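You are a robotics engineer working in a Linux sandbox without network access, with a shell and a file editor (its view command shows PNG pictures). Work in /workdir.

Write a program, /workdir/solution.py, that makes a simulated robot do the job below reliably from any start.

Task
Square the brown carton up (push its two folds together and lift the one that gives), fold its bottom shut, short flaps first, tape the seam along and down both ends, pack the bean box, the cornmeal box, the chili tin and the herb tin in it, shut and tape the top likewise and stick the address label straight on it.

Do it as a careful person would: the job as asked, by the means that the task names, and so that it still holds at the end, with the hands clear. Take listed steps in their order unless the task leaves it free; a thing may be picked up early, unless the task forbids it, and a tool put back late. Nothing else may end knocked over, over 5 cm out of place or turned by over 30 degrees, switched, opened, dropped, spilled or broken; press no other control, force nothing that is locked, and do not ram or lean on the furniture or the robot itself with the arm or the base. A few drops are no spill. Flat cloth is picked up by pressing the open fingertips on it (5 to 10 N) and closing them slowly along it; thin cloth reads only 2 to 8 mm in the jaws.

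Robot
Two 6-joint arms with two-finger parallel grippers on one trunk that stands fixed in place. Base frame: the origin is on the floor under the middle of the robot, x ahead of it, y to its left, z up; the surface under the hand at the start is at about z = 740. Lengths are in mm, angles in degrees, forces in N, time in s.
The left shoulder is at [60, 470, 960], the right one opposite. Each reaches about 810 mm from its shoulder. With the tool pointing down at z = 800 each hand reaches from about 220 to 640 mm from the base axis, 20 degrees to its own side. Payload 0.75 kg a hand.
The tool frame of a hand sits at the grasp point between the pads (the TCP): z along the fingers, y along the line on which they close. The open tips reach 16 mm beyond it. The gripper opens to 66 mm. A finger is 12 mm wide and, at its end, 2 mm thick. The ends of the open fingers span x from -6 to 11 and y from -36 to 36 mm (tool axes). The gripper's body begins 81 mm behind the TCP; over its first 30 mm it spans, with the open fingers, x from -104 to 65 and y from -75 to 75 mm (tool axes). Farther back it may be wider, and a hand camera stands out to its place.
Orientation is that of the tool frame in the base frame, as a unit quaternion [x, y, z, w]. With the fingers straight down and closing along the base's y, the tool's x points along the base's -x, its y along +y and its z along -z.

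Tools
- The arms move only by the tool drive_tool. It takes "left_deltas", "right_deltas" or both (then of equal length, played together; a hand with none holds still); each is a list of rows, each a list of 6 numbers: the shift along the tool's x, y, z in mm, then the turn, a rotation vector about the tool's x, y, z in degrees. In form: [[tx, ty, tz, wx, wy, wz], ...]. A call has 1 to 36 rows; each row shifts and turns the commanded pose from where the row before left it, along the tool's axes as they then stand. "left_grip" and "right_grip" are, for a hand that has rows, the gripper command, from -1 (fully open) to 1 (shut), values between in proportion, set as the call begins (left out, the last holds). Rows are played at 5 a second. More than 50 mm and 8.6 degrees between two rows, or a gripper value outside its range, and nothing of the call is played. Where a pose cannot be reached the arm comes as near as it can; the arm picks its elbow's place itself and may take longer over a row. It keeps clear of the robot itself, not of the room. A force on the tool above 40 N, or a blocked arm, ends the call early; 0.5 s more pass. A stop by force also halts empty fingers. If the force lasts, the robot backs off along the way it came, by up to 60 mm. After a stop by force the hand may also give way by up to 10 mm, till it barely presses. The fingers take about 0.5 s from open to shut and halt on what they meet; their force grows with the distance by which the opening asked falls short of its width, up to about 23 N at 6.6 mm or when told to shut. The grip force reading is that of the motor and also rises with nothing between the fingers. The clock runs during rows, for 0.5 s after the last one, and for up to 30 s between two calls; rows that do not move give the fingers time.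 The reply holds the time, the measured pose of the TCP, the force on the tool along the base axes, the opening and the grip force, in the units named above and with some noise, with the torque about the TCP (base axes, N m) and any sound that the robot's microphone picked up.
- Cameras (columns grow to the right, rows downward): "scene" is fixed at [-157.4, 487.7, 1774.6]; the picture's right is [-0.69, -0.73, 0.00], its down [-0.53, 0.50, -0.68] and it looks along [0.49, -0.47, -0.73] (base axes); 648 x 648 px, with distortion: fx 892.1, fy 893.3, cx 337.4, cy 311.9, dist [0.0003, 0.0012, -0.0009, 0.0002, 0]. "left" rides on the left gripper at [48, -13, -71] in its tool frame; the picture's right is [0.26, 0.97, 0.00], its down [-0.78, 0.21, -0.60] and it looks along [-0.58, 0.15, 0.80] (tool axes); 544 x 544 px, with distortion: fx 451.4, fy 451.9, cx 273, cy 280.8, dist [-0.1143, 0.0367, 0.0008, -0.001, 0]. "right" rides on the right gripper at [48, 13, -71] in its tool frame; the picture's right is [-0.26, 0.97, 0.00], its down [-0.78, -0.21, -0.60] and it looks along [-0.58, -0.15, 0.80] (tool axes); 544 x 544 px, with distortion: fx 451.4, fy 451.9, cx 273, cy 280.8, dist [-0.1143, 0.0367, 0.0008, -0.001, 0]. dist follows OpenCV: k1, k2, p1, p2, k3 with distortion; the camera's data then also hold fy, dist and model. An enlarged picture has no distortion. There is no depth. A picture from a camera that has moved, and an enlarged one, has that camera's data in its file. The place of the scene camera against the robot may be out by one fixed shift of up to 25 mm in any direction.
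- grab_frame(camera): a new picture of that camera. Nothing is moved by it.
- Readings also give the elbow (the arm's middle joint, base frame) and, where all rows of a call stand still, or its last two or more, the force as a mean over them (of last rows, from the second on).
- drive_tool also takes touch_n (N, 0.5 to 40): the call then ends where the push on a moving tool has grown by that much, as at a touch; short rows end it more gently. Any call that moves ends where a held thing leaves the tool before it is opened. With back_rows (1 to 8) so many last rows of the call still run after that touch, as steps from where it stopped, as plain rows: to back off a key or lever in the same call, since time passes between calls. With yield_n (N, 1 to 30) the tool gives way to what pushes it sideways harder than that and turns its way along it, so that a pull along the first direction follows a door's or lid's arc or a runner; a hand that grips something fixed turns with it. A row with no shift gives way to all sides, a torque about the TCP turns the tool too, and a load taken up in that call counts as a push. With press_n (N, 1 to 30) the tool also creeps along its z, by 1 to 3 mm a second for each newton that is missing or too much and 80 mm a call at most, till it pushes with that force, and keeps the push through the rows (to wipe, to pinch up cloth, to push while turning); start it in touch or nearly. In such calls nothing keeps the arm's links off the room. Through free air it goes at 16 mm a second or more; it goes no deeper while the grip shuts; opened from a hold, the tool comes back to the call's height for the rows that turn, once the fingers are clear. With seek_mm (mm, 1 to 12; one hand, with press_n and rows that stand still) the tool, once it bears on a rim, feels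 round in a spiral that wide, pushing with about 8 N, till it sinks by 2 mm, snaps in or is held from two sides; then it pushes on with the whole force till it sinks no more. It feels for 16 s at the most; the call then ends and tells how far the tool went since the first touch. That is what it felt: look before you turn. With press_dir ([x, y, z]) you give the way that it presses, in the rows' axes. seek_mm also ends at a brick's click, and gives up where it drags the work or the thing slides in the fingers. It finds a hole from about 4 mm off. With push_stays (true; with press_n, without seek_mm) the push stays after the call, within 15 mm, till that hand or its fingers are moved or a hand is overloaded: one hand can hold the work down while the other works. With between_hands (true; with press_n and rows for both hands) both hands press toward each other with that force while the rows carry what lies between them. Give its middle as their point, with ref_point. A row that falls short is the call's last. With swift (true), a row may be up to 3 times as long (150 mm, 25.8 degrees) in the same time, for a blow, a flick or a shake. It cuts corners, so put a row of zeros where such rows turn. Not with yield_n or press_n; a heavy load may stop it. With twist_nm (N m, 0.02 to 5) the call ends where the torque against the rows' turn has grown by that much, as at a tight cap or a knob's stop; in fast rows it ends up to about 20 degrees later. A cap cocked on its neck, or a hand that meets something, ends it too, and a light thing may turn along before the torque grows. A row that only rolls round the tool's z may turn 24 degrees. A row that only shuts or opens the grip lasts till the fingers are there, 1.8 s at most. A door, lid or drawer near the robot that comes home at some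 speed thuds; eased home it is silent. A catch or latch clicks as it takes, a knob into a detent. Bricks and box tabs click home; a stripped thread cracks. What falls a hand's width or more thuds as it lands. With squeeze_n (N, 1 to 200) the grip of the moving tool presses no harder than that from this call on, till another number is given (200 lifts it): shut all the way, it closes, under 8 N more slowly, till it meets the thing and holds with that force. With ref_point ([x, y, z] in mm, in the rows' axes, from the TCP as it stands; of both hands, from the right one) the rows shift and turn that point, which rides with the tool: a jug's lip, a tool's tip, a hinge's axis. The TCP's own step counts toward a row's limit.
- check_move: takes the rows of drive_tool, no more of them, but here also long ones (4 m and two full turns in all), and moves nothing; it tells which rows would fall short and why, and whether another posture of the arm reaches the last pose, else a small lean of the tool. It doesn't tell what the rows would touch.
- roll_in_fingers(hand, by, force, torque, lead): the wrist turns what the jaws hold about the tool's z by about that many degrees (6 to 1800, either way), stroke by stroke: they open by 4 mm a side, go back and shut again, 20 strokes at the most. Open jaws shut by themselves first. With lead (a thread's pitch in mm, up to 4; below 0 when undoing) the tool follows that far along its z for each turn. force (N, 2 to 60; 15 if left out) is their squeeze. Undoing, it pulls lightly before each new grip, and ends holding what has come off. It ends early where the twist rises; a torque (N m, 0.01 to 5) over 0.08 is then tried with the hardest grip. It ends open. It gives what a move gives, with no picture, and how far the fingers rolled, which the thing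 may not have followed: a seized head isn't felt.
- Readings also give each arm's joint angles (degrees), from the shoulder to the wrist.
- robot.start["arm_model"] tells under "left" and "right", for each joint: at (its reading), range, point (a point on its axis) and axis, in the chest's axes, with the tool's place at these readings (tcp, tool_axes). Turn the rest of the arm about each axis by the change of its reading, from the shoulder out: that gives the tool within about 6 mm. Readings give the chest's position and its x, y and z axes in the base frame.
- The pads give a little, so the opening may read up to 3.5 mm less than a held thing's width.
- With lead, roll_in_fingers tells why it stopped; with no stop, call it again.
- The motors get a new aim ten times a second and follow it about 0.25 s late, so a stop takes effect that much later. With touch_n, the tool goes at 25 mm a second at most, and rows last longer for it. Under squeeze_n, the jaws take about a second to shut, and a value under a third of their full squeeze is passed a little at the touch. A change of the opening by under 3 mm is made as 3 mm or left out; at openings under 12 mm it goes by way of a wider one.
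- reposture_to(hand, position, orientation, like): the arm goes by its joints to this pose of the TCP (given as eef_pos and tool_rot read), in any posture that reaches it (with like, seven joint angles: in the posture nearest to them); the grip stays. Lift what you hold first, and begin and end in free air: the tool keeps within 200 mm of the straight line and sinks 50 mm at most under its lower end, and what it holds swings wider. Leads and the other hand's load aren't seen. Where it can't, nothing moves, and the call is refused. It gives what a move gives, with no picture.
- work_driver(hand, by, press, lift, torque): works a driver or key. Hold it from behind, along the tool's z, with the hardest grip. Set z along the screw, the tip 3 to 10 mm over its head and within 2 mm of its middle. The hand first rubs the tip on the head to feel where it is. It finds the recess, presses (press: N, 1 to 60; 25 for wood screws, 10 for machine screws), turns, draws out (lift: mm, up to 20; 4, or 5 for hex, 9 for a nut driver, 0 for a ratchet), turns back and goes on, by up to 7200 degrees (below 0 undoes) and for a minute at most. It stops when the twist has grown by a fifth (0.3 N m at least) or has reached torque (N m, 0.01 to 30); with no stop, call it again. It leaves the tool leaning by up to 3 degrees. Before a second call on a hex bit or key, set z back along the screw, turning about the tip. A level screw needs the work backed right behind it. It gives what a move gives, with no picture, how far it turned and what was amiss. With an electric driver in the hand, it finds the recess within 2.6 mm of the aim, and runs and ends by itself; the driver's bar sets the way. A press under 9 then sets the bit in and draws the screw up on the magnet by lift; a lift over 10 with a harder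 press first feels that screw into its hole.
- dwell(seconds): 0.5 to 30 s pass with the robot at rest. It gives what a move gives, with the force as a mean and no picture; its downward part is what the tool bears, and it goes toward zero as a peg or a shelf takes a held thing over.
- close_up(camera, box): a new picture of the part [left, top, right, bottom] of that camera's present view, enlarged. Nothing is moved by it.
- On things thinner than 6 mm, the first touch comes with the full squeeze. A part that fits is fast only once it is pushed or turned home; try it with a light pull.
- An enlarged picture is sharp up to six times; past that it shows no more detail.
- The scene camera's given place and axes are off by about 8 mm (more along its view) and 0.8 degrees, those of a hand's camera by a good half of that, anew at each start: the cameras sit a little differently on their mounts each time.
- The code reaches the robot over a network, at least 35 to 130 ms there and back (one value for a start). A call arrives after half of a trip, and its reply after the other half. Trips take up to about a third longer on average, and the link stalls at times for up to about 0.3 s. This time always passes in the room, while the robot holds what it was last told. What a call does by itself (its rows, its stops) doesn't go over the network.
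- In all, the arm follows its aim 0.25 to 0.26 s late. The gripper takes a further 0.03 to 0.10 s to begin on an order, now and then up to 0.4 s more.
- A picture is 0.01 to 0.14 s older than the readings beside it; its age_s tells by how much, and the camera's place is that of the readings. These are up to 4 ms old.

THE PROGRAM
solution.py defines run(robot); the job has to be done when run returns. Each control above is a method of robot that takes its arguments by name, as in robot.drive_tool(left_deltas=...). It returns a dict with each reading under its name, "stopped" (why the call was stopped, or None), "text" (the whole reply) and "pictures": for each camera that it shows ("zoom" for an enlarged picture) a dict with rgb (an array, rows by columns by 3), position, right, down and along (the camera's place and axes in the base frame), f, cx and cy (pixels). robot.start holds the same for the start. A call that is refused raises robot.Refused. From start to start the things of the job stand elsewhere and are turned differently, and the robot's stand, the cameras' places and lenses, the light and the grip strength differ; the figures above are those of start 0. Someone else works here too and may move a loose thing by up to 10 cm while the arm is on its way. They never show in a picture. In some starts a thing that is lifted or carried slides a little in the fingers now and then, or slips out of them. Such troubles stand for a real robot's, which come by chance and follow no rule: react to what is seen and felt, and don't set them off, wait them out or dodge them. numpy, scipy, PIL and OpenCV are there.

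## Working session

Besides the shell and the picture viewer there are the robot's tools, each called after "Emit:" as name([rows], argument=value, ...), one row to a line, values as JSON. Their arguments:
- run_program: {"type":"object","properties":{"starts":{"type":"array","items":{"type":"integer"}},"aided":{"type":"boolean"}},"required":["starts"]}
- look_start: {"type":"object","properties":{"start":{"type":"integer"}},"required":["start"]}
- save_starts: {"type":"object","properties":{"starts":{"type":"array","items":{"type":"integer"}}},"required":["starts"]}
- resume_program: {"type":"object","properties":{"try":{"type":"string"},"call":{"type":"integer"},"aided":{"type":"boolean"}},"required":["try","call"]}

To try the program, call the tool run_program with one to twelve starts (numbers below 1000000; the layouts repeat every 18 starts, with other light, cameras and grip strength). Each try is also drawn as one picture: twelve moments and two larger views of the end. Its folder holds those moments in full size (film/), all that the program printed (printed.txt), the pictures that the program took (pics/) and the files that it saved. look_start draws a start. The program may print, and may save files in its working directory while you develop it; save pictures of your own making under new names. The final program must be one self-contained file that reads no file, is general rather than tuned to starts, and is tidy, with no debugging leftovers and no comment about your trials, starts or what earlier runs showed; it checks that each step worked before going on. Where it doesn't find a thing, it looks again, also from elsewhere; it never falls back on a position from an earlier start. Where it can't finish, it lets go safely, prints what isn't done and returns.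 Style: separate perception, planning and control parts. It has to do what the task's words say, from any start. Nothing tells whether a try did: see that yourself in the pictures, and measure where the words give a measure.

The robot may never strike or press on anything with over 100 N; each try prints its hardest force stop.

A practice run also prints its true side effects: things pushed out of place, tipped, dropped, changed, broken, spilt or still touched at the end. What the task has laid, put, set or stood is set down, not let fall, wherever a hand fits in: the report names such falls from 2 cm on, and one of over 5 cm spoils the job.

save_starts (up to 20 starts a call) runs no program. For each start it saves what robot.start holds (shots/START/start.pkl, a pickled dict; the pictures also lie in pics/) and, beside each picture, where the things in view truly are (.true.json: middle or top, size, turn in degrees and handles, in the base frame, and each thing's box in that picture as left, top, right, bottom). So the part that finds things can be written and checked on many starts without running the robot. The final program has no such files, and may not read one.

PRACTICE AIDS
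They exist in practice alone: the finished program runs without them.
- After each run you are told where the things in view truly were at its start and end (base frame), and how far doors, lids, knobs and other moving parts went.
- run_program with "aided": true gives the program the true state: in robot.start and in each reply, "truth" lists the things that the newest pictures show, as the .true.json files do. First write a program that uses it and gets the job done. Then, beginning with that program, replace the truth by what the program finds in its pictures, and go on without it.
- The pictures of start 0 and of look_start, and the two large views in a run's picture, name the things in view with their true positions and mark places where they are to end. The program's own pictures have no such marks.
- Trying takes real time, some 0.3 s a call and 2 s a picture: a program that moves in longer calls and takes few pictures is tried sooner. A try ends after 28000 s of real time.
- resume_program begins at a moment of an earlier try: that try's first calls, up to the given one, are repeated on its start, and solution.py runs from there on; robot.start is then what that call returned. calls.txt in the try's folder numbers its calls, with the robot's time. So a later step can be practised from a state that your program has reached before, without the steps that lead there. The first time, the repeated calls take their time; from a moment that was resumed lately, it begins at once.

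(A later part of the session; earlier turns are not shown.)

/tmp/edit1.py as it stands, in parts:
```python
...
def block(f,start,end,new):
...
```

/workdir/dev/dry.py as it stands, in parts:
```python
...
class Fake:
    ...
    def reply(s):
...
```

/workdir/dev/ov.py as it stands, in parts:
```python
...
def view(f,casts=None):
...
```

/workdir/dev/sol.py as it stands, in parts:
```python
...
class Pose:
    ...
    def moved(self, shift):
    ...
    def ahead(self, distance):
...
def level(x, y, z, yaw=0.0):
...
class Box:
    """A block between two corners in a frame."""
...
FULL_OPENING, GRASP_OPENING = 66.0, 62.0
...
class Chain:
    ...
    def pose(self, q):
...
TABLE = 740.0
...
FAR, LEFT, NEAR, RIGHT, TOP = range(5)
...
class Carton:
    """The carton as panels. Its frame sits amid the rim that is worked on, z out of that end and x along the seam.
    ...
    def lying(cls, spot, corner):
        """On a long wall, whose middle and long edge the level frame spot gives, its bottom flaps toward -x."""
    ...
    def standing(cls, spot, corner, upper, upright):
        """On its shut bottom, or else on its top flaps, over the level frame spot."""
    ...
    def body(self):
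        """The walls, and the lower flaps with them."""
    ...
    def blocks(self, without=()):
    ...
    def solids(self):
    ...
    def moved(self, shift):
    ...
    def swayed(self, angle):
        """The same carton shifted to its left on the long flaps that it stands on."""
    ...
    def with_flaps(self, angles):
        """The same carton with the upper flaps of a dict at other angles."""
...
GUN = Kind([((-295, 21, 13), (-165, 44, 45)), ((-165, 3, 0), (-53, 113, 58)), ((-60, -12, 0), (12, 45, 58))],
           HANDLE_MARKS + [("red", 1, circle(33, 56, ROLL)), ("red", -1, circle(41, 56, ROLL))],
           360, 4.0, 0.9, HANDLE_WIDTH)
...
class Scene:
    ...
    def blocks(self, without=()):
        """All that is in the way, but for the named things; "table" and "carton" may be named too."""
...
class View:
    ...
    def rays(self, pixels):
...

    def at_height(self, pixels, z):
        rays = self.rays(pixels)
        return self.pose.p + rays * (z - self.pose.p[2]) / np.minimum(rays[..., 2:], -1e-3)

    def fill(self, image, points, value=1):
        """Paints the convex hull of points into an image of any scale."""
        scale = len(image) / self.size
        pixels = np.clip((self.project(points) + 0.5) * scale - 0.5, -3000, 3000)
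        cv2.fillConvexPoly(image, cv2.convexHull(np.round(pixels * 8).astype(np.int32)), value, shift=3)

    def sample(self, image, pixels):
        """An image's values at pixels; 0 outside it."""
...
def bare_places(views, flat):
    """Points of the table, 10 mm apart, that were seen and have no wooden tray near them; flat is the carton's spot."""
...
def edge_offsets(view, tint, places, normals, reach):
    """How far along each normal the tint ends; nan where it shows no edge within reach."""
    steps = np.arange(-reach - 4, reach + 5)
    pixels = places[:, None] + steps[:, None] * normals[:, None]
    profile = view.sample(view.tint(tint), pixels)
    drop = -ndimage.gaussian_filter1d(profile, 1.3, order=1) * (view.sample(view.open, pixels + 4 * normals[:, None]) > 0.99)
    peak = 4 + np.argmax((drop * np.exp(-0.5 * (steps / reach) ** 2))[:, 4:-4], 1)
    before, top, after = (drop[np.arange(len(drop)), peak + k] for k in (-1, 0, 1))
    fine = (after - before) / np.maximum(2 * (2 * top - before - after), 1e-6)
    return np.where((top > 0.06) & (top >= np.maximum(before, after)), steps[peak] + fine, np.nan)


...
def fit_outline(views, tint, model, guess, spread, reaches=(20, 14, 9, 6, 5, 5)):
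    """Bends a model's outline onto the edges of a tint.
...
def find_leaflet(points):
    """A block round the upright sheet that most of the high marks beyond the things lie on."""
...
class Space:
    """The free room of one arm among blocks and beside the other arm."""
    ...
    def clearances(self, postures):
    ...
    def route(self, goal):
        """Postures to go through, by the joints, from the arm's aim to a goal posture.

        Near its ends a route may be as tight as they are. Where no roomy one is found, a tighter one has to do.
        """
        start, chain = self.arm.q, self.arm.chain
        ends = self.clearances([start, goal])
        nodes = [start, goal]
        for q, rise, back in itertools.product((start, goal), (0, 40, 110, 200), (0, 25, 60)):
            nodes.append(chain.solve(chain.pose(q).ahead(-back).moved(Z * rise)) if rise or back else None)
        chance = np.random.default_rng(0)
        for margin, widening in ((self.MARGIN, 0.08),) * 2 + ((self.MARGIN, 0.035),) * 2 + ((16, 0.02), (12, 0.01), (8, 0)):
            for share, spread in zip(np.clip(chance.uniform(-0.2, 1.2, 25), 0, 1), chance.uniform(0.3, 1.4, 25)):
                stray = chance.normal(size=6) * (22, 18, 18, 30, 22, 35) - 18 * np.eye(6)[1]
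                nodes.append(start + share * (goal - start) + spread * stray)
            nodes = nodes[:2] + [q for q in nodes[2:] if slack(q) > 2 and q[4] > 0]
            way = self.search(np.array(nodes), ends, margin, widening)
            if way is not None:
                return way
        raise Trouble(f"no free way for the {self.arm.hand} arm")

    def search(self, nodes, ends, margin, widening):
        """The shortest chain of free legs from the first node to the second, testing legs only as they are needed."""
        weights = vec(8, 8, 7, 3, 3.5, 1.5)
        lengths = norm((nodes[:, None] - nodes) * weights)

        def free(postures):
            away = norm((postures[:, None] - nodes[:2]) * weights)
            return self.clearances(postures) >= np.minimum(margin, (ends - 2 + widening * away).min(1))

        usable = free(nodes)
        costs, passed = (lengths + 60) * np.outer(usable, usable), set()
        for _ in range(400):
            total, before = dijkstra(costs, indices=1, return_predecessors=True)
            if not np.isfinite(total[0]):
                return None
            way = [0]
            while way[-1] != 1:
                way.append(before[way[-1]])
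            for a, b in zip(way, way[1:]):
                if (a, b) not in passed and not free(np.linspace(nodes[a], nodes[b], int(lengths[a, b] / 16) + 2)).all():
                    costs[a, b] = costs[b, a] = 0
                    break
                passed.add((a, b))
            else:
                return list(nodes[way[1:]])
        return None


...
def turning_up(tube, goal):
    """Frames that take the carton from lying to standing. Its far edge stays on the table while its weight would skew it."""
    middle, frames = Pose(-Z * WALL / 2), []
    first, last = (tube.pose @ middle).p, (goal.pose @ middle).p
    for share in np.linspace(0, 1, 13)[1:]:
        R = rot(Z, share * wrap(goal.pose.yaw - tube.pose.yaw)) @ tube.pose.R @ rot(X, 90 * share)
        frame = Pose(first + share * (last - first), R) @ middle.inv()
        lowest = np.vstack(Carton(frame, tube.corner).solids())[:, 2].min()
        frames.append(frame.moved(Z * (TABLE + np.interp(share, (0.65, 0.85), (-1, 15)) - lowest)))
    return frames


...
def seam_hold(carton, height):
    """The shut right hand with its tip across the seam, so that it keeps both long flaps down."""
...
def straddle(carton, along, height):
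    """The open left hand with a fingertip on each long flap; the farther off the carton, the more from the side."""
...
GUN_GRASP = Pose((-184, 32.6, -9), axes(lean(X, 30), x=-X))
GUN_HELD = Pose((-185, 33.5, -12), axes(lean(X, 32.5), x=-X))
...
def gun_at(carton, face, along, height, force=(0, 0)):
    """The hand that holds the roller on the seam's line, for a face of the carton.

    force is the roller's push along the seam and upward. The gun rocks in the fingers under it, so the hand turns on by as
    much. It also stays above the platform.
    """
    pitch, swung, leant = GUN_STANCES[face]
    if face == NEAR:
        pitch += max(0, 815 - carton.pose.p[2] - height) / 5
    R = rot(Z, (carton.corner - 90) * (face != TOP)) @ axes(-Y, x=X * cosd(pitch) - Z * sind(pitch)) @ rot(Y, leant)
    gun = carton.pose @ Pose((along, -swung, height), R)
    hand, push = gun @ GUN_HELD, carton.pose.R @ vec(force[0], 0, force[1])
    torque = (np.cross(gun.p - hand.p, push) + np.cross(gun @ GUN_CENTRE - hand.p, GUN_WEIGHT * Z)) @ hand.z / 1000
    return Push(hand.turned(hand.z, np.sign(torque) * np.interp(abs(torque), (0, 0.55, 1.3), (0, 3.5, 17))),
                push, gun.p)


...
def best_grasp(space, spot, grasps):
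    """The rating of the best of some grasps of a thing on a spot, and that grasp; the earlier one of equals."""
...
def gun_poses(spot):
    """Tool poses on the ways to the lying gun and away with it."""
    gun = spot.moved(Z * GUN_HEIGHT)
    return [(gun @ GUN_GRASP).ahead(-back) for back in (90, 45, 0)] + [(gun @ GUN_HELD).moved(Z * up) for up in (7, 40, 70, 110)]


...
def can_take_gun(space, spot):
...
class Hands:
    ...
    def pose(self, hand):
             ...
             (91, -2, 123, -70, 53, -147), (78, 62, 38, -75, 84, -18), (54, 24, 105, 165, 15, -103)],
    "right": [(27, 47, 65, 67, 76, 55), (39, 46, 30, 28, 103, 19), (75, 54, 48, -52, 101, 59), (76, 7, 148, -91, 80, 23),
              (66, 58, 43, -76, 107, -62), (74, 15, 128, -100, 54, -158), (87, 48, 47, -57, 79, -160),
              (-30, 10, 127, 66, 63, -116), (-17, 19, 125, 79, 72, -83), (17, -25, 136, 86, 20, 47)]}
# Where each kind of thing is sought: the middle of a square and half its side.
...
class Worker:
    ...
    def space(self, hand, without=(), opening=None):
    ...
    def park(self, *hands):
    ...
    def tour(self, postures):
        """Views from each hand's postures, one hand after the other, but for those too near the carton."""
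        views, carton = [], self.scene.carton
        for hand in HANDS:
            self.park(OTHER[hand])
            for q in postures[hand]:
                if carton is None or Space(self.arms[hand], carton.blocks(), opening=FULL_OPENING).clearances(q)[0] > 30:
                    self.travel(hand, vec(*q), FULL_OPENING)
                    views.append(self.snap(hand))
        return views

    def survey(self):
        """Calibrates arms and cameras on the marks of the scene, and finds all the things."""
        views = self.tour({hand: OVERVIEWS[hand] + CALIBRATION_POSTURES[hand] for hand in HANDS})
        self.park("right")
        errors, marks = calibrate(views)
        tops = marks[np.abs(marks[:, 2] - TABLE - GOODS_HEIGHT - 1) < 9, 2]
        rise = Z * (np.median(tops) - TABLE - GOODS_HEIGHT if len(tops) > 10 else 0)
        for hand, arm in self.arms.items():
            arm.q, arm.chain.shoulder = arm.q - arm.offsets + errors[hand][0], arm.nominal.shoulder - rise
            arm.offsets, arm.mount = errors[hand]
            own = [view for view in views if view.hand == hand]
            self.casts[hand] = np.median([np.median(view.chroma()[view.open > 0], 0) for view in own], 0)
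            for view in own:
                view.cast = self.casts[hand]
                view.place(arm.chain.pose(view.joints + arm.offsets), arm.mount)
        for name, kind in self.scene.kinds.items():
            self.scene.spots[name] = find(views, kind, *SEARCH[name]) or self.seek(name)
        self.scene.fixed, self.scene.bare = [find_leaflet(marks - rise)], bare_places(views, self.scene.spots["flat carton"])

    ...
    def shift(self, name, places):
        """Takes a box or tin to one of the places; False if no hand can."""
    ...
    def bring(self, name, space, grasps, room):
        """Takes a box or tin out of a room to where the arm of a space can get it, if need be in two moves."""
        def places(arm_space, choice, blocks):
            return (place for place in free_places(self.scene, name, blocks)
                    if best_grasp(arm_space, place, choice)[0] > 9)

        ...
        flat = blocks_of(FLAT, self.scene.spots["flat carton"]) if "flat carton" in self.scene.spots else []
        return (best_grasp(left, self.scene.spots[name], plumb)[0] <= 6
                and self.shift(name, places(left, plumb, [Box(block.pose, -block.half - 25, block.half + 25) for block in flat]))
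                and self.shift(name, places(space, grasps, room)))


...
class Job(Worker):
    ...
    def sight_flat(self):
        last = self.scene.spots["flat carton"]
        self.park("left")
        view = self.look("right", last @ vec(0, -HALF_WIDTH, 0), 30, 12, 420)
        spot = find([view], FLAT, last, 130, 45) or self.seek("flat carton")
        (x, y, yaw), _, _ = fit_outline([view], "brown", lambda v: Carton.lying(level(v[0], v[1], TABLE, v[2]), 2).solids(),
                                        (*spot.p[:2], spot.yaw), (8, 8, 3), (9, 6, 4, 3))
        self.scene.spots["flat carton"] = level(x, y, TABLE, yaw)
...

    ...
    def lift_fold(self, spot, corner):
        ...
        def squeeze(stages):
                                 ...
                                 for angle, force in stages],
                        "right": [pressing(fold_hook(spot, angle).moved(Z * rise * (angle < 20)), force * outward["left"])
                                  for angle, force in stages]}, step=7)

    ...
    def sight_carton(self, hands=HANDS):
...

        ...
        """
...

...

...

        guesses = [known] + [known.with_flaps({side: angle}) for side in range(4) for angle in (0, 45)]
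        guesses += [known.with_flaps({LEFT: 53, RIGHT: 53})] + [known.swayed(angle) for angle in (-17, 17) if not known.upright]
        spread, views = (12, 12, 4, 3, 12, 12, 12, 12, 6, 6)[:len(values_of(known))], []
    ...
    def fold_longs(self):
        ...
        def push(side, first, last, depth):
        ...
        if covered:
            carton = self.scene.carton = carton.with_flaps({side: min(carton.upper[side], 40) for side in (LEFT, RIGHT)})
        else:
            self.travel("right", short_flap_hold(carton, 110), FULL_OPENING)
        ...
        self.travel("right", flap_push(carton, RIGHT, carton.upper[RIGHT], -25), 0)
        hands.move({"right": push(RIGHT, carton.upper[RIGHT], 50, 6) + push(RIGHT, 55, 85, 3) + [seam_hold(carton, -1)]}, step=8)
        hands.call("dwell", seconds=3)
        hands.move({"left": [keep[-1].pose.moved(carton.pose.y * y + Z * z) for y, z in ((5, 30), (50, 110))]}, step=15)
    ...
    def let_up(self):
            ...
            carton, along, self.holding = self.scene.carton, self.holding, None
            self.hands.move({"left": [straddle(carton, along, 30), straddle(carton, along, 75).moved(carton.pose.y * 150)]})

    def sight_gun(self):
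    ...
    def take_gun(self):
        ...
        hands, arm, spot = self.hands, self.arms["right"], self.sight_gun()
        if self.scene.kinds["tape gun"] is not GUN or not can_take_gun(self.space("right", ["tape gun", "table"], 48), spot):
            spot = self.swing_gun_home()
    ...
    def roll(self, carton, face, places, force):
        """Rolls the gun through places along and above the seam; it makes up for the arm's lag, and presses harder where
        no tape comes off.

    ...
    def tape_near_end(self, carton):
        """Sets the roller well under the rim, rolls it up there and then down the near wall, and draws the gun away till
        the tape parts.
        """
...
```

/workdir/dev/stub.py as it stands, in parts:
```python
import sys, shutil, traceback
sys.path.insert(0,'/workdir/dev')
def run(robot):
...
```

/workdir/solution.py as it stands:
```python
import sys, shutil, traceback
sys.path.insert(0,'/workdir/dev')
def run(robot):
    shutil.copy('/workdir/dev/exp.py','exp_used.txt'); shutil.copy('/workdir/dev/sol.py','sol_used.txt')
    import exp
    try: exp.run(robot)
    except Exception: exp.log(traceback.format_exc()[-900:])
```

```bash
cd /workdir; cat > /tmp/e3.py <<'E'
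import sys; sys.path.insert(0,'/workdir/dev'); from ed import *
import glob
F={int(f[6:8]):f for f in glob.glob('parts/*.py')}
sub(F[45],'''    drop = -ndimage.gaussian_filter1d(profile, 1.3, order=1) * (view.sample(view.open, pixels + 4 * normals[:, None]) > 0.99)''',
'''    clear = view.sample(view.open, pixels + 4 * normals[:, None]) > 0.99
    drop = -ndimage.gaussian_filter1d(profile, 1.3, order=1) * clear''')
sub(F[50],'''        for margin, widening in ((self.MARGIN, 0.08),) * 2 + ((self.MARGIN, 0.035),) * 2 + ((16, 0.02), (12, 0.01), (8, 0)):''',
'''        for margin, widening in zip([self.MARGIN] * 4 + [16, 12, 8], (0.08, 0.08, 0.035, 0.035, 0.02, 0.01, 0)):''')
sub(F[50],'''                if (a, b) not in passed and not free(np.linspace(nodes[a], nodes[b], int(lengths[a, b] / 16) + 2)).all():''',
'''                count = int(lengths[a, b] / 16) + 2
                if (a, b) not in passed and not free(np.linspace(nodes[a], nodes[b], count)).all():''')
sub(F[55],'Frames that take the carton from lying to standing. Its far edge stays on the table while its weight would skew it.','Frames that stand the lying carton up. Its far edge stays on the table while its weight would skew it.')
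sub(F[55],'''so the hand turns on by as
    much. It also''','''so the hand turns
    on by as much. It also''')
sub(F[57],'''    return [(gun @ GUN_GRASP).ahead(-back) for back in (90, 45, 0)] + [(gun @ GUN_HELD).moved(Z * up) for up in (7, 40, 70, 110)]''',
'''    return ([(gun @ GUN_GRASP).ahead(-back) for back in (90, 45, 0)]
            + [(gun @ GUN_HELD).moved(Z * up) for up in (7, 40, 70, 110)])''')
sub(F[65],''' (76, 7, 148, -91, 80, 23),
              (66, 58, 43, -76, 107, -62), (74, 15, 128, -100, 54, -158), (87, 48, 47, -57, 79, -160),
              (-30, 10, 127, 66, 63, -116), (-17, 19, 125, 79, 72, -83), (17, -25''','''
              (76, 7, 148, -91, 80, 23), (66, 58, 43, -76, 107, -62), (74, 15, 128, -100, 54, -158),
              (87, 48, 47, -57, 79, -160), (-30, 10, 127, 66, 63, -116), (-17, 19, 125, 79, 72, -83),
              (17, -25''')
sub(F[65],'''            for q in postures[hand]:
                if carton is None or Space(self.arms[hand], carton.blocks(), opening=FULL_OPENING).clearances(q)[0] > 30:''',
'''            space = None if carton is None else Space(self.arms[hand], carton.blocks(), opening=FULL_OPENING)
            for q in postures[hand]:
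                if space is None or space.clearances(q)[0] > 30:''')
sub(F[65],'''        self.scene.fixed, self.scene.bare = [find_leaflet(marks - rise)], bare_places(views, self.scene.spots["flat carton"])''',
'''        self.scene.fixed = [find_leaflet(marks - rise)]
        self.scene.bare = bare_places(views, self.scene.spots["flat carton"])''')
sub(F[65],'''        return (best_grasp(left, self.scene.spots[name], plumb)[0] <= 6
                and self.shift(name, places(left, plumb, [Box(block.pose, -block.half - 25, block.half + 25) for block in flat]))
''','''        flat = [Box(block.pose, -block.half - 25, block.half + 25) for block in flat]
        return (best_grasp(left, self.scene.spots[name], plumb)[0] <= 6 and self.shift(name, places(left, plumb, flat))
''')
sub(F[70],'''        last = self.scene.spots["flat carton"]
        self.park("left")''','''        def solids(values):
            return Carton.lying(level(*values[:2], TABLE, values[2]), 2).solids()

        last = self.scene.spots["flat carton"]
        self.park("left")''')
sub(F[70],'''fit_outline([view], "brown", lambda v: Carton.lying(level(v[0], v[1], TABLE, v[2]), 2).solids(),
                                        (*spot.p[:2], spot.yaw)''','''fit_outline([view], "brown", solids, (*spot.p[:2], spot.yaw)''')
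sub(F[70],'''(angle < 20)), force * outward["left"])
                                  for angle''','''(angle < 20)),
                                           force * outward["left"]) for angle''')
sub(F[70],'''53})] + [known.swayed(''','''53})]
        guesses += [known.swayed(''')
sub(F[70],'''            carton = self.scene.carton = carton.with_flaps({side: min(carton.upper[side], 40) for side in (LEFT, RIGHT)})''',
'''            self.scene.carton = carton.with_flaps({side: min(carton.upper[side], 40) for side in (LEFT, RIGHT)})
            carton = self.scene.carton''')
sub(F[70],'''push(RIGHT, 55, 85, 3) + [seam_hold(carton, -1)]}, step=8)''','''push(RIGHT, 55, 85, 3)
                    + [seam_hold(carton, -1)]}, step=8)''')
sub(F[70],'''[straddle(carton, along, 30), straddle(carton, along, 75).moved(carton.pose.y * 150)]''','''[straddle(carton, along, 30),
                                      straddle(carton, along, 75).moved(carton.pose.y * 150)]''')
sub(F[70],'''        if self.scene.kinds["tape gun"] is not GUN or not can_take_gun(self.space("right", ["tape gun", "table"], 48), spot):''',
'''        space = self.space("right", ["tape gun", "table"], 48)
        if self.scene.kinds["tape gun"] is not GUN or not can_take_gun(space, spot):''')
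sub(F[70],'''and presses harder where
        no tape''','''and presses harder
        where no tape''')
sub(F[70],'''draws the gun away till
        the tape parts''','''draws the gun away
        till the tape parts''')
E
./py /tmp/e3.py; ./build; awk 'length>120' dev/sol.py; cat > /tmp/cmp.py <<'E'
import ast,sys,difflib
def norm(f):
    t=ast.parse(open(f).read())
    for n in ast.walk(t):
        if isinstance(n,(ast.FunctionDef,ast.ClassDef,ast.Module)) and ast.get_docstring(n): n.body=n.body[1:] or [ast.Pass()]
    return ast.unparse(t).split('\n')
for l in difflib.unified_diff(norm(sys.argv[1]),norm(sys.argv[2]),n=0,lineterm=''):
    if not l.startswith('@@'): print(l[:170])
E
./py /tmp/cmp.py /tmp/sol_before.py dev/sol.py; sed -n 1,30p parts/50_routes.py; cat > /tmp/unused.py <<'E'
import ast,re,collections
s=open('/workdir/dev/sol.py').read(); t=ast.parse(s); words=collections.Counter(re.findall(r'\w+',s))
names=set()
for n in ast.walk(t):
    if isinstance(n,(ast.FunctionDef,ast.ClassDef)): names.add(n.name)
    if isinstance(n,ast.Name) and isinstance(n.ctx,ast.Store): names.add(n.id)
    if isinstance(n,ast.Attribute) and isinstance(n.ctx,ast.Store): names.add(n.attr)
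    if isinstance(n,ast.arg): names.add(n.arg)
print('once:',[n for n in names if words[n]<2])
for f in ast.walk(t):
    if isinstance(f,ast.FunctionDef):
        st={n.id for n in ast.walk(f) if isinstance(n,ast.Name) and isinstance(n.ctx,ast.Store)}|{a.arg for a in f.args.args}
        ld={n.id for n in ast.walk(f) if isinstance(n,ast.Name) and isinstance(n.ctx,ast.Load)}
        u=st-ld-{'_','self'}
        if u: print(f.name,u)
at={n.attr for n in ast.walk(t) if isinstance(n,ast.Attribute) and isinstance(n.ctx,ast.Store)}-{n.attr for n in ast.walk(t) if isinstance(n,ast.Attribute) and isinstance(n.ctx,ast.Load)}
print('attrs never read',at)
E
./py /tmp/unused.py; grep -n "sounds" dev/sol.py dev/stage.py
```

```text
--- 
+++ 
-    drop = -ndimage.gaussian_filter1d(profile, 1.3, order=1) * (view.sample(view.open, pixels + 4 * normals[:, None]) > 0.99)
+    clear = view.sample(view.open, pixels + 4 * normals[:, None]) > 0.99
+    drop = -ndimage.gaussian_filter1d(profile, 1.3, order=1) * clear
-        for margin, widening in ((self.MARGIN, 0.08),) * 2 + ((self.MARGIN, 0.035),) * 2 + ((16, 0.02), (12, 0.01), (8, 0)):
+        for margin, widening in zip([self.MARGIN] * 4 + [16, 12, 8], (0.08, 0.08, 0.035, 0.035, 0.02, 0.01, 0)):
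-                if (a, b) not in passed and (not free(np.linspace(nodes[a], nodes[b], int(lengths[a, b] / 16) + 2)).all()):
+                count = int(lengths[a, b] / 16) + 2
+                if (a, b) not in passed and (not free(np.linspace(nodes[a], nodes[b], count)).all()):
+            space = None if carton is None else Space(self.arms[hand], carton.blocks(), opening=FULL_OPENING)
-                if carton is None or Space(self.arms[hand], carton.blocks(), opening=FULL_OPENING).clearances(q)[0] > 30:
+                if space is None or space.clearances(q)[0] > 30:
-        self.scene.fixed, self.scene.bare = ([find_leaflet(marks - rise)], bare_places(views, self.scene.spots['flat carton']))
+        self.scene.fixed = [find_leaflet(marks - rise)]
+        self.scene.bare = bare_places(views, self.scene.spots['flat carton'])
-        return best_grasp(left, self.scene.spots[name], plumb)[0] <= 6 and self.shift(name, places(left, plumb, [Box(block.pose, -block.half - 25, block.half + 25) for b
+        flat = [Box(block.pose, -block.half - 25, block.half + 25) for block in flat]
+        return best_grasp(left, self.scene.spots[name], plumb)[0] <= 6 and self.shift(name, places(left, plumb, flat)) and self.shift(name, places(space, grasps, room))
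+
+        def solids(values):
+            return Carton.lying(level(*values[:2], TABLE, values[2]), 2).solids()
-        (x, y, yaw), _, _ = fit_outline([view], 'brown', lambda v: Carton.lying(level(v[0], v[1], TABLE, v[2]), 2).solids(), (*spot.p[:2], spot.yaw), (8, 8, 3), (9, 6, 4
+        (x, y, yaw), _, _ = fit_outline([view], 'brown', solids, (*spot.p[:2], spot.yaw), (8, 8, 3), (9, 6, 4, 3))
-        guesses += [known.with_flaps({LEFT: 53, RIGHT: 53})] + [known.swayed(angle) for angle in (-17, 17) if not known.upright]
+        guesses += [known.with_flaps({LEFT: 53, RIGHT: 53})]
+        guesses += [known.swayed(angle) for angle in (-17, 17) if not known.upright]
-            carton = self.scene.carton = carton.with_flaps({side: min(carton.upper[side], 40) for side in (LEFT, RIGHT)})
+            self.scene.carton = carton.with_flaps({side: min(carton.upper[side], 40) for side in (LEFT, RIGHT)})
+            carton = self.scene.carton
-        if self.scene.kinds['tape gun'] is not GUN or not can_take_gun(self.space('right', ['tape gun', 'table'], 48), spot):
+        space = self.space('right', ['tape gun', 'table'], 48)
+        if self.scene.kinds['tape gun'] is not GUN or not can_take_gun(space, spot):
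# ======================================================================================================================
# Planning: room for the arms
# ======================================================================================================================

class Space:
    """The free room of one arm among blocks and beside the other arm."""

    MARGIN = 22.0

    def __init__(self, arm, blocks, other=None, opening=None):
        self.arm, self.blocks = arm, blocks
        self.tool = arm.tool_balls(opening)
        self.other = None if other is None else other.chain.balls(other.q, other.tool_balls())

    def clearances(self, postures):
        centres, radii = self.arm.chain.balls(postures, self.tool)
        room = np.min([block.distance(centres) for block in self.blocks], 0)
        room[:, :Chain.SHOULDER_BALLS] = np.inf
        if self.other is not None:
            others, sizes = self.other[0][0], self.other[1]
            squares = np.sum(centres ** 2, -1)[..., None] + np.sum(others ** 2, -1) - 2 * centres @ others.T
            room = np.minimum(room, (np.sqrt(np.maximum(squares, 0)) - sizes - 8).min(-1))
        return (room - radii).min(-1)

    def rate(self, poses, enough=MARGIN):
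        """How well a run of tool poses can be done: the least of clearance and joint slack, capped at enough."""
        postures = [self.arm.chain.solve(pose) for pose in poses]
        least = min(map(slack, postures))
        if least < 0 or np.abs(np.diff(postures, axis=0)).max(initial=0) > 130:
            return -1000.0
once: ['__matmul__', 'at_height']
attrs never read {'sounds'}
dev/sol.py:1447:        self.sounds = ""
dev/sol.py:1477:        self.sounds += str(self.reply.get("heard") or "") + " "
```

```bash
cd /workdir; cat > /tmp/e4.py <<'E'
import sys; sys.path.insert(0,'/workdir/dev'); from ed import *
sub('parts/60_control.py','        self.sounds = ""\n','')
sub('parts/60_control.py','        self.sounds += str(self.reply.get("heard") or "") + " "\n','')
block('parts/40_views.py','    def at_height','    def fill','')
E
./py /tmp/e4.py; ./build; ./py /tmp/unused.py; grep -n "\.rays(\|sounds\|at_height" dev/sol.py dev/stage.py dev/exp.py; grep -n "#" dev/sol.py | grep -v "# ====" | cut -c1-150
```

```text
once: ['__matmul__']
attrs never read set()
23:# Geometry
160:# Models: the arms
176:    # So many of the balls that cover the arm lie so near its shoulder that only the other arm can meet them.
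273:# Models: the things
283:# Tape is heard to come off the gun once for each stretch of about this length. It goes so far down each end.
380:# A loose thing as it lies, in a level frame on the table: blocks that hold it, the marks of its top (tint, weight,
381:# points), the turn after which it looks the same, the cell that it is sought with, the least score of a find, and how
382:# wide it is between the fingers.
412:# The label on its feeder: the frame lies under the label's middle, x from its free end toward the feeder.
419:# The tape gun on its side plate: the frame lies under the roller, x from the handle toward the roller, y toward the
420:# roll. Overturned, it has its handle at the same place in the frame, and the plate hides most of the roll's red hub.
432:# The flat carton, in the frame of Carton.lying.
437:# The ways in which each loose thing may lie: as it should, and after a fall.
440:# Until the table has been seen, all of it counts as laden, and its far side as walled off.
467:# Perception: pictures, and the calibration of arms and cameras from them
659:# Perception: finding the things
859:# Planning: room for the arms
942:# Planning: tool poses for each kind of move
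1076:# The tool in the gun's frame: as it takes the handle, and amid the few degrees that the held gun can swing through.
1080:# For each face that is taped: how steeply the handle stands, how far the gun has swung sideways by then, and how far it
1081:# is leant to the side from which the pressed roller rights itself.
1120:# For each of the goods: how far along the carton it goes, and on which side.
1147:# Planning: where the work is done
1361:# Control
1572:# Skills: perception, planning and control joined
1580:# Postures that differ in every joint while the camera stays on the table.
1589:# Where each kind of thing is sought: the middle of a square and half its side.
1804:# The job
1807:# From where the standing carton is looked at, in this order: hand, azimuth, tilt and distance.
1810:# From where the tape on each face is looked at, and by how much it differs from the card at the least.
1816:# The walls warm the light inside the carton by about this much.
2525:# Each step of the job: what it does, and the method of Job that does it.
```

```bash
cd /workdir; cat >> /tmp/unused.py <<'E'
used={n.attr for n in ast.walk(t) if isinstance(n,ast.Attribute)}|{n.value for n in ast.walk(t) if isinstance(n,ast.Constant) and isinstance(n.value,str)}
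for c in t.body:
    if isinstance(c,ast.ClassDef):
        for f in c.body:
            if isinstance(f,ast.FunctionDef) and f.name not in used and not f.name.startswith('__'): print('method unused',c.name,f.name)
ld={n.id for n in ast.walk(t) if isinstance(n,ast.Name) and isinstance(n.ctx,ast.Load)}
for c in t.body:
    if isinstance(c,ast.FunctionDef) and c.name not in ld: print('func unused',c.name)
    if isinstance(c,ast.Assign):
        for n in ast.walk(c.targets[0]):
            if isinstance(n,ast.Name) and n.id not in ld: print('const unused',n.id)
E
./py /tmp/unused.py; cat > /tmp/e5.py <<'E'
import sys; sys.path.insert(0,'/workdir/dev'); from ed import *
block('parts/40_views.py','    def rays(','    def fill','')
E
./py /tmp/e5.py; ./build; ./py /tmp/unused.py; cp dev/sol.py solution.py; ./py -c "import sys; sys.path.insert(0,'/workdir'); import solution; print('ok')"; df -h /workdir | tail -1
```

```text
once: ['__matmul__']
attrs never read set()
method unused View rays
func unused run
once: ['__matmul__']
attrs never read set()
func unused run
ok
/dev/vda        252G   15G   67G  19% /
```

Emit:
run_program(starts=[100,102,103,104,106,107])

```text
start 100: the program ran to its end; ended at 1254 s after 624 calls; force stops 0; side effects: none; picture: runs/116_start100/film.png
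truly, at the start (base frame, mm): brown carton middle [372.0, -158.0, 742.0], turned -90.0 degrees; bean box middle [279.0, 132.0, 760.0], turned -108.0 degrees; brown carton inside top [327.0, -158.0, 818.0], turned -90.0 degrees; cornmeal box middle [417.0, 28.0, 760.0], turned 0.0 degrees; chili tin middle [519.0, -1.0, 760.0], turned 60.0 degrees; herb tin middle [386.0, 141.0, 760.0], turned -108.0 degrees; address label middle [502.0, 143.0, 815.0], turned -90.0 degrees; brown carton left wall middle [372.0, -122.0, 748.0], turned to 2.0 degrees (shut 90.0, open 0.0); brown carton left bottom flap middle [287.0, -122.0, 748.0], turned to 0.0 degrees (shut 90.0, open 0.0); brown carton front bottom flap middle [283.0, -158.0, 742.0], turned to 0.0 degrees (shut 90.0, open 0.0); brown carton left top flap middle [457.0, -122.0, 748.0], turned to 0.0 degrees (shut 90.0, open 0.0); brown carton front top flap middle [461.0, -158.0, 742.0], turned to 0.0 degrees (shut 90.0, open 0.0); brown carton back wall middle [372.0, -307.0, 751.0], turned to 178.0 degrees (shut 90.0, open 0.0); brown carton back bottom flap middle [283.0, -307.0, 751.0], turned to 0.0 degrees (shut 90.0, open 0.0); brown carton back top flap middle [461.0, -307.0, 751.0], turned to 0.0 degrees (shut 90.0, open 0.0); brown carton right wall middle [372.0, -343.0, 744.0], turned to 2.0 degrees (shut 90.0, open 0.0)
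truly, at the end (base frame, mm): brown carton middle [414.0, -80.0, 792.0], turned -2.0 degrees; address label middle [422.0, -127.0, 845.0], turned -91.0 degrees; red tape gun middle [401.0, -548.0, 769.0], turned 0.0 degrees; wooden tray middle [347.0, 390.0, 752.0], turned -90.0 degrees; brown carton back wall middle [409.0, -233.0, 792.0], turned to 90.4 degrees (shut 90.0, open 0.0); brown carton back top flap middle [410.0, -195.0, 843.0], turned to 90.3 degrees (shut 90.0, open 0.0); brown carton left top flap middle [338.0, -153.0, 839.0], turned to 90.0 degrees (shut 90.0, open 0.0); brown carton back bottom flap middle [410.0, -195.0, 742.0], turned to 90.0 degrees (shut 90.0, open 0.0); brown carton left wall middle [300.0, -152.0, 792.0], turned to 89.6 degrees (shut 90.0, open 0.0); brown carton front top flap middle [413.0, -118.0, 843.0], turned to 90.3 degrees (shut 90.0, open 0.0); lunch tin middle [270.0, 870.0, 760.0], turned -90.0 degrees
truly, parts that move: brown carton left wall turns from 90 (shut) to 0 (open) degrees: 2 at the start, 2 to 135 on the way, 89.6 at the end; brown carton left bottom flap turns from 90 (shut) to 0 (open) degrees: 0 at the start, 0 to 140.8 on the way, 89.7 at the end; brown carton front bottom flap turns from 90 (shut) to 0 (open) degrees: 0 at the start, 0 to 90.3 on the way, 90 at the end; brown carton left top flap turns from 90 (shut) to 0 (open) degrees: 0 at the start, 0 to 131.9 on the way, 90 at the end; brown carton front top flap turns from 90 (shut) to 0 (open) degrees: 0 at the start, -57.4 to 90.3 on the way, 90.3 at the end; brown carton back wall turns from 90 (shut) to 0 (open) degrees: 178 at the start, 45 to 178 on the way, 90.4 at the end; brown carton back bottom flap turns from 90 (shut) to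 0 (open) degrees: 0 at the start, -1.1 to 90.4 on the way, 90 at the end; brown carton back top flap turns from 90 (shut) to 0 (open) degrees: 0 at the start, -63.3 to 90.3 on the way, 90.3 at the end
The carton is packed, taped and labelled.

start 102: the program ran to its end; ended at 1425 s after 710 calls; force stops 0; side effects: none; picture: runs/116_start102/film.png
truly, at the start (base frame, mm): brown carton middle [448.0, -228.0, 742.0], turned -129.0 degrees; bean box middle [263.0, 51.0, 760.0], turned -32.0 degrees; brown carton inside top [413.0, -200.0, 818.0], turned -129.0 degrees; cornmeal box middle [425.0, 3.0, 760.0], turned 179.0 degrees; chili tin middle [257.0, -51.0, 760.0], turned 94.0 degrees; herb tin middle [534.0, -2.0, 760.0], turned 95.0 degrees; address label middle [407.0, 122.0, 815.0], turned -74.0 degrees; brown carton front bottom flap middle [378.0, -172.0, 742.0], turned to 0.0 degrees (shut 90.0, open 0.0); brown carton left bottom flap middle [403.0, -147.0, 748.0], turned to 0.0 degrees (shut 90.0, open 0.0); brown carton back bottom flap middle [285.0, -289.0, 751.0], turned to 0.0 degrees (shut 90.0, open 0.0); label feeder middle [432.0, 129.0, 777.0], turned -74.0 degrees; brown carton left wall middle [470.0, -200.0, 748.0], turned to 2.0 degrees (shut 90.0, open 0.0); brown carton right bottom flap middle [266.0, -319.0, 744.0], turned to -0.0 degrees (shut 90.0, open 0.0); brown carton back wall middle [354.0, -345.0, 751.0], turned to 178.0 degrees (shut 90.0, open 0.0); brown carton right wall middle [332.0, -372.0, 744.0], turned to 2.0 degrees (shut 90.0, open 0.0); brown carton left top flap middle [536.0, -253.0, 748.0], turned to 0.0 degrees (shut 90.0, open 0.0)
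truly, at the end (base frame, mm): brown carton middle [404.0, -87.0, 792.0], turned -1.0 degrees; address label middle [414.0, -131.0, 845.0], turned -90.0 degrees; red tape gun middle [437.0, -531.0, 769.0], turned -5.0 degrees; wooden tray middle [347.0, 390.0, 752.0], turned -90.0 degrees; brown carton back wall middle [402.0, -241.0, 792.0], turned to 90.3 degrees (shut 90.0, open 0.0); brown carton back top flap middle [403.0, -203.0, 843.0], turned to 90.3 degrees (shut 90.0, open 0.0); brown carton left top flap middle [329.0, -162.0, 839.0], turned to 90.0 degrees (shut 90.0, open 0.0); brown carton right top flap middle [477.0, -166.0, 839.0], turned to 90.0 degrees (shut 90.0, open 0.0); brown carton left wall middle [291.0, -162.0, 792.0], turned to 89.7 degrees (shut 90.0, open 0.0); brown carton front top flap middle [404.0, -125.0, 843.0], turned to 90.3 degrees (shut 90.0, open 0.0); lunch tin middle [270.0, 870.0, 760.0], turned -90.0 degrees; brown carton right wall middle [515.0, -167.0, 792.0], turned to 89.7 degrees (shut 90.0, open 0.0)
truly, parts that move: brown carton front bottom flap turns from 90 (shut) to 0 (open) degrees: 0 at the start, 0 to 90.3 on the way, 90 at the end; brown carton left bottom flap turns from 90 (shut) to 0 (open) degrees: 0 at the start, 0 to 139.4 on the way, 89.7 at the end; brown carton back bottom flap turns from 90 (shut) to 0 (open) degrees: 0 at the start, -0.9 to 90.3 on the way, 90 at the end; brown carton left wall turns from 90 (shut) to 0 (open) degrees: 2 at the start, 2 to 135 on the way, 89.7 at the end; brown carton right bottom flap turns from 90 (shut) to 0 (open) degrees: -0 at the start, -3.4 to 139.7 on the way, 89.7 at the end; brown carton back wall turns from 90 (shut) to 0 (open) degrees: 178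 at the start, 45 to 178 on the way, 90.3 at the end; brown carton right wall turns from 90 (shut) to 0 (open) degrees: 2 at the start, 2 to 135 on the way, 89.7 at the end; brown carton left top flap turns from 90 (shut) to 0 (open) degrees: 0 at the start, 0 to 132 on the way, 90 at the end
The carton is packed, taped and labelled.

start 103: the program ran to its end; ended at 1260 s after 624 calls; force stops 0; side effects: none; picture: runs/116_start103/film.png
truly, at the start (base frame, mm): brown carton middle [372.0, -57.0, 742.0], turned -90.0 degrees; bean box middle [282.0, 128.0, 760.0], turned 0.0 degrees; brown carton inside top [327.0, -57.0, 818.0], turned -90.0 degrees; cornmeal box middle [417.0, 128.0, 760.0], turned 0.0 degrees; chili tin middle [257.0, 213.0, 760.0], turned -90.0 degrees; herb tin middle [383.0, 266.0, 760.0], turned -19.0 degrees; address label middle [502.0, 243.0, 815.0], turned -90.0 degrees; brown carton left bottom flap middle [287.0, -22.0, 748.0], turned to 0.0 degrees (shut 90.0, open 0.0); brown carton front bottom flap middle [283.0, -57.0, 742.0], turned to 0.0 degrees (shut 90.0, open 0.0); label feeder middle [528.0, 243.0, 777.0], turned -90.0 degrees; brown carton left wall middle [372.0, -22.0, 748.0], turned to 2.0 degrees (shut 90.0, open 0.0); brown carton back bottom flap middle [283.0, -207.0, 751.0], turned to 0.0 degrees (shut 90.0, open 0.0); brown carton back wall middle [372.0, -207.0, 751.0], turned to 178.0 degrees (shut 90.0, open 0.0); brown carton left top flap middle [457.0, -22.0, 748.0], turned to 0.0 degrees (shut 90.0, open 0.0); brown carton front top flap middle [461.0, -57.0, 742.0], turned to 0.0 degrees (shut 90.0, open 0.0); brown carton right bottom flap middle [287.0, -242.0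, 744.0], turned to -0.0 degrees (shut 90.0, open 0.0)
truly, at the end (base frame, mm): brown carton middle [419.0, -68.0, 792.0], turned -3.0 degrees; address label middle [424.0, -112.0, 845.0], turned -90.0 degrees; red tape gun middle [389.0, -438.0, 769.0], turned 13.0 degrees; wooden tray middle [347.0, 490.0, 752.0], turned -90.0 degrees; brown carton back wall middle [411.0, -222.0, 792.0], turned to 90.5 degrees (shut 90.0, open 0.0); brown carton back top flap middle [414.0, -184.0, 843.0], turned to 90.3 degrees (shut 90.0, open 0.0); label feeder middle [528.0, 243.0, 777.0], turned -90.0 degrees; brown carton left top flap middle [342.0, -141.0, 839.0], turned to 90.0 degrees (shut 90.0, open 0.0)
truly, parts that move: brown carton left bottom flap turns from 90 (shut) to 0 (open) degrees: 0 at the start, 0 to 139.8 on the way, 89.7 at the end; brown carton front bottom flap turns from 90 (shut) to 0 (open) degrees: 0 at the start, -0.2 to 90.3 on the way, 90 at the end; brown carton left wall turns from 90 (shut) to 0 (open) degrees: 2 at the start, 2 to 135 on the way, 89.5 at the end; brown carton back bottom flap turns from 90 (shut) to 0 (open) degrees: 0 at the start, -1.5 to 90.3 on the way, 90 at the end; brown carton back wall turns from 90 (shut) to 0 (open) degrees: 178 at the start, 45 to 178 on the way, 90.5 at the end; brown carton left top flap turns from 90 (shut) to 0 (open) degrees: 0 at the start, 0 to 131.9 on the way, 90 at the end; brown carton front top flap turns from 90 (shut) to 0 (open) degrees: 0 at the start, -52.4 to 90.3 on the way, 90.3 at the end; brown carton right bottom flap turns from 90 (shut) to 0 (open) degrees: -0 at the start, -3.6 to 138.7 on the way, 89.7 at the end
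The carton is packed, taped and labelled.

start 104: the program ran to its end; ended at 1479 s after 716 calls; force stops 0; side effects: none; picture: runs/116_start104/film.png
truly, at the start (base frame, mm): bean box middle [282.0, -72.0, 760.0], turned 0.0 degrees; brown carton inside top [327.0, -258.0, 818.0], turned -90.0 degrees; cornmeal box middle [417.0, -72.0, 760.0], turned 0.0 degrees; chili tin middle [369.0, 49.0, 760.0], turned 23.0 degrees; herb tin middle [274.0, 86.0, 760.0], turned -19.0 degrees; address label middle [502.0, 43.0, 815.0], turned -90.0 degrees; brown carton left wall middle [372.0, -222.0, 748.0], turned to 2.0 degrees (shut 90.0, open 0.0); brown carton left top flap middle [457.0, -222.0, 748.0], turned to 0.0 degrees (shut 90.0, open 0.0); brown carton left bottom flap middle [287.0, -222.0, 748.0], turned to 0.0 degrees (shut 90.0, open 0.0); label feeder middle [528.0, 42.0, 777.0], turned -90.0 degrees; brown carton front top flap middle [461.0, -258.0, 742.0], turned to 0.0 degrees (shut 90.0, open 0.0); brown carton front bottom flap middle [283.0, -258.0, 742.0], turned to 0.0 degrees (shut 90.0, open 0.0); brown carton back wall middle [372.0, -407.0, 751.0], turned to 178.0 degrees (shut 90.0, open 0.0); brown carton back top flap middle [461.0, -407.0, 751.0], turned to 0.0 degrees (shut 90.0, open 0.0); brown carton back bottom flap middle [283.0, -407.0, 751.0], turned to 0.0 degrees (shut 90.0, open 0.0); wooden tray middle [347.0, 290.0, 752.0], turned -90.0 degrees
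truly, at the end (base frame, mm): brown carton middle [421.0, -50.0, 792.0], turned -19.0 degrees; address label middle [414.0, -97.0, 845.0], turned -107.0 degrees; red tape gun middle [404.0, -646.0, 769.0], turned 5.0 degrees; wooden tray middle [347.0, 290.0, 752.0], turned -90.0 degrees; lunch tin middle [270.0, 770.0, 760.0], turned -90.0 degrees; brown carton back wall middle [371.0, -196.0, 792.0], turned to 90.2 degrees (shut 90.0, open 0.0); brown carton back top flap middle [384.0, -160.0, 843.0], turned to 90.3 degrees (shut 90.0, open 0.0); carrier stand middle [417.0, 825.0, 791.0], turned 0.0 degrees; leaflet middle [731.0, -322.0, 873.0], turned -90.0 degrees
truly, parts that move: brown carton left wall turns from 90 (shut) to 0 (open) degrees: 2 at the start, 2 to 135 on the way, 89.8 at the end; brown carton left top flap turns from 90 (shut) to 0 (open) degrees: 0 at the start, 0 to 131.9 on the way, 90 at the end; brown carton left bottom flap turns from 90 (shut) to 0 (open) degrees: 0 at the start, 0 to 139.7 on the way, 89.7 at the end; brown carton front top flap turns from 90 (shut) to 0 (open) degrees: 0 at the start, -55.6 to 90.3 on the way, 90.3 at the end; brown carton front bottom flap turns from 90 (shut) to 0 (open) degrees: 0 at the start, 0 to 90.3 on the way, 90 at the end; brown carton back wall turns from 90 (shut) to 0 (open) degrees: 178 at the start, 45 to 178 on the way, 90.2 at the end; brown carton back top flap turns from 90 (shut) to 0 (open) degrees: 0 at the start, -64 to 90.3 on the way, 90.3 at the end; brown carton back bottom flap turns from 90 (shut) to 0 (open) degrees: 0 at the start, -0.1 to 90.3 on the way, 90 at the end
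The carton is packed, taped and labelled.

start 106: the program ran to its end; ended at 719 s after 293 calls; force stops 0; side effects: none; picture: runs/116_start106/film.png
truly, at the start (base frame, mm): bean box middle [332.0, -22.0, 760.0], turned 0.0 degrees; brown carton inside top [377.0, -208.0, 818.0], turned -90.0 degrees; cornmeal box middle [482.0, -36.0, 760.0], turned -82.0 degrees; chili tin middle [333.0, 154.0, 760.0], turned -84.0 degrees; herb tin middle [457.0, 143.0, 760.0], turned 130.0 degrees; address label middle [552.0, 93.0, 815.0], turned -90.0 degrees; brown carton left wall middle [422.0, -172.0, 748.0], turned to 2.0 degrees (shut 90.0, open 0.0); brown carton left top flap middle [507.0, -172.0, 748.0], turned to 0.0 degrees (shut 90.0, open 0.0); brown carton front top flap middle [511.0, -208.0, 742.0], turned to 0.0 degrees (shut 90.0, open 0.0); brown carton left bottom flap middle [337.0, -172.0, 748.0], turned to 0.0 degrees (shut 90.0, open 0.0); brown carton front bottom flap middle [333.0, -208.0, 742.0], turned to 0.0 degrees (shut 90.0, open 0.0); brown carton back wall middle [422.0, -357.0, 751.0], turned to 178.0 degrees (shut 90.0, open 0.0); brown carton back top flap middle [511.0, -357.0, 751.0], turned to 0.0 degrees (shut 90.0, open 0.0); brown carton back bottom flap middle [333.0, -357.0, 751.0], turned to 0.0 degrees (shut 90.0, open 0.0); brown carton right wall middle [422.0, -393.0, 744.0], turned to 2.0 degrees (shut 90.0, open 0.0); brown carton right top flap middle [507.0, -393.0, 744.0], turned to -0.0 degrees (shut 90.0, open 0.0)
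truly, at the end (base frame, mm): brown carton middle [498.0, 75.0, 866.0], turned 120.0 degrees; bean box middle [585.0, 219.0, 760.0], turned 0.0 degrees; brown carton inside top [431.0, 37.0, 911.0], turned 120.0 degrees; chili tin middle [333.0, 154.0, 760.0], turned -84.0 degrees; herb tin middle [498.0, 163.0, 760.0], turned 135.0 degrees; address label middle [575.0, 98.0, 815.0], turned -78.0 degrees; red tape gun middle [441.0, -595.0, 769.0], turned 5.0 degrees; wooden tray middle [397.0, 340.0, 752.0], turned -90.0 degrees; brown carton right wall middle [376.0, 132.0, 866.0], turned to 91.3 degrees (shut 90.0, open 0.0); brown carton right bottom flap middle [396.0, 99.0, 915.0], turned to 87.6 degrees (shut 90.0, open 0.0)
truly, parts that move: brown carton left wall turns from 90 (shut) to 0 (open) degrees: 2 at the start, 2 to 135 on the way, 92.3 at the end; brown carton left top flap turns from 90 (shut) to 0 (open) degrees: 0 at the start, 0 to 0 on the way, -0 at the end; brown carton front top flap turns from 90 (shut) to 0 (open) degrees: 0 at the start, -1.2 to 2 on the way, 0.9 at the end; brown carton left bottom flap turns from 90 (shut) to 0 (open) degrees: 0 at the start, 0 to 139.8 on the way, 89.1 at the end; brown carton front bottom flap turns from 90 (shut) to 0 (open) degrees: 0 at the start, 0 to 90.3 on the way, 42.2 at the end; brown carton back wall turns from 90 (shut) to 0 (open) degrees: 178 at the start, 45 to 178 on the way, 87.7 at the end; brown carton back top flap turns from 90 (shut) to 0 (open) degrees: 0 at the start, -1.3 to 3 on the way, -1.3 at the end; brown carton back bottom flap turns from 90 (shut) to 0 (open) degrees: 0 at the start, -0.8 to 90.3 on the way, 69.1 at the end
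Stopped: a pose is out of the right arm's reach. Not done: folding the bottom's long flaps, taping the bottom, turning the carton over, spreading the top flaps, packing, folding the top's short flaps, raising the top's long flaps, folding the top's long flaps, taping the top, sticking the label on, putting the tape gun back, clearing the hands.

start 107: the program ran to its end; ended at 1343 s after 691 calls; force stops 0; side effects: none; picture: runs/116_start107/film.png
truly, at the start (base frame, mm): brown carton middle [416.0, -167.0, 742.0], turned -104.0 degrees; bean box middle [264.0, 9.0, 760.0], turned 3.0 degrees; brown carton inside top [373.0, -157.0, 818.0], turned -104.0 degrees; cornmeal box middle [405.0, 50.0, 760.0], turned -48.0 degrees; chili tin middle [236.0, 88.0, 760.0], turned -80.0 degrees; herb tin middle [397.0, 164.0, 760.0], turned -154.0 degrees; address label middle [548.0, 90.0, 815.0], turned -105.0 degrees; brown carton left bottom flap middle [343.0, -113.0, 748.0], turned to 0.0 degrees (shut 90.0, open 0.0); brown carton front bottom flap middle [330.0, -146.0, 742.0], turned to 0.0 degrees (shut 90.0, open 0.0); label feeder middle [573.0, 83.0, 777.0], turned -105.0 degrees; brown carton back bottom flap middle [294.0, -291.0, 751.0], turned to 0.0 degrees (shut 90.0, open 0.0); brown carton left wall middle [425.0, -133.0, 748.0], turned to 2.0 degrees (shut 90.0, open 0.0); brown carton right bottom flap middle [289.0, -326.0, 744.0], turned to -0.0 degrees (shut 90.0, open 0.0); brown carton back wall middle [380.0, -313.0, 751.0], turned to 178.0 degrees (shut 90.0, open 0.0); brown carton left top flap middle [507.0, -154.0, 748.0], turned to 0.0 degrees (shut 90.0, open 0.0); brown carton right wall middle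 [372.0, -347.0, 744.0], turned to 2.0 degrees (shut 90.0, open 0.0)
truly, at the end (base frame, mm): brown carton middle [420.0, -80.0, 792.0], turned -2.0 degrees; address label middle [432.0, -128.0, 845.0], turned -92.0 degrees; red tape gun middle [393.0, -583.0, 769.0], turned -2.0 degrees; wooden tray middle [347.0, 390.0, 752.0], turned -90.0 degrees; brown carton back wall middle [417.0, -234.0, 792.0], turned to 90.5 degrees (shut 90.0, open 0.0); brown carton back top flap middle [418.0, -195.0, 843.0], turned to 90.3 degrees (shut 90.0, open 0.0); brown carton left top flap middle [345.0, -154.0, 839.0], turned to 90.0 degrees (shut 90.0, open 0.0); brown carton right top flap middle [492.0, -159.0, 839.0], turned to 90.0 degrees (shut 90.0, open 0.0); brown carton left wall middle [307.0, -153.0, 792.0], turned to 89.5 degrees (shut 90.0, open 0.0); lunch tin middle [270.0, 870.0, 760.0], turned -90.0 degrees; brown carton front top flap middle [419.0, -118.0, 843.0], turned to 90.3 degrees (shut 90.0, open 0.0)
truly, parts that move: brown carton left bottom flap turns from 90 (shut) to 0 (open) degrees: 0 at the start, 0 to 139 on the way, 89.7 at the end; brown carton front bottom flap turns from 90 (shut) to 0 (open) degrees: 0 at the start, 0 to 90.4 on the way, 90 at the end; brown carton back bottom flap turns from 90 (shut) to 0 (open) degrees: 0 at the start, -1.1 to 90.3 on the way, 90 at the end; brown carton left wall turns from 90 (shut) to 0 (open) degrees: 2 at the start, 2 to 135 on the way, 89.5 at the end; brown carton right bottom flap turns from 90 (shut) to 0 (open) degrees: -0 at the start, -3.7 to 135.1 on the way, 89.7 at the end; brown carton back wall turns from 90 (shut) to 0 (open) degrees: 178 at the start, 45 to 178 on the way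, 90.5 at the end; brown carton left top flap turns from 90 (shut) to 0 (open) degrees: 0 at the start, 0 to 131.9 on the way, 90 at the end; brown carton right wall turns from 90 (shut) to 0 (open) degrees: 2 at the start, 2 to 135 on the way, 89.5 at the end
The carton is packed, taped and labelled.
```

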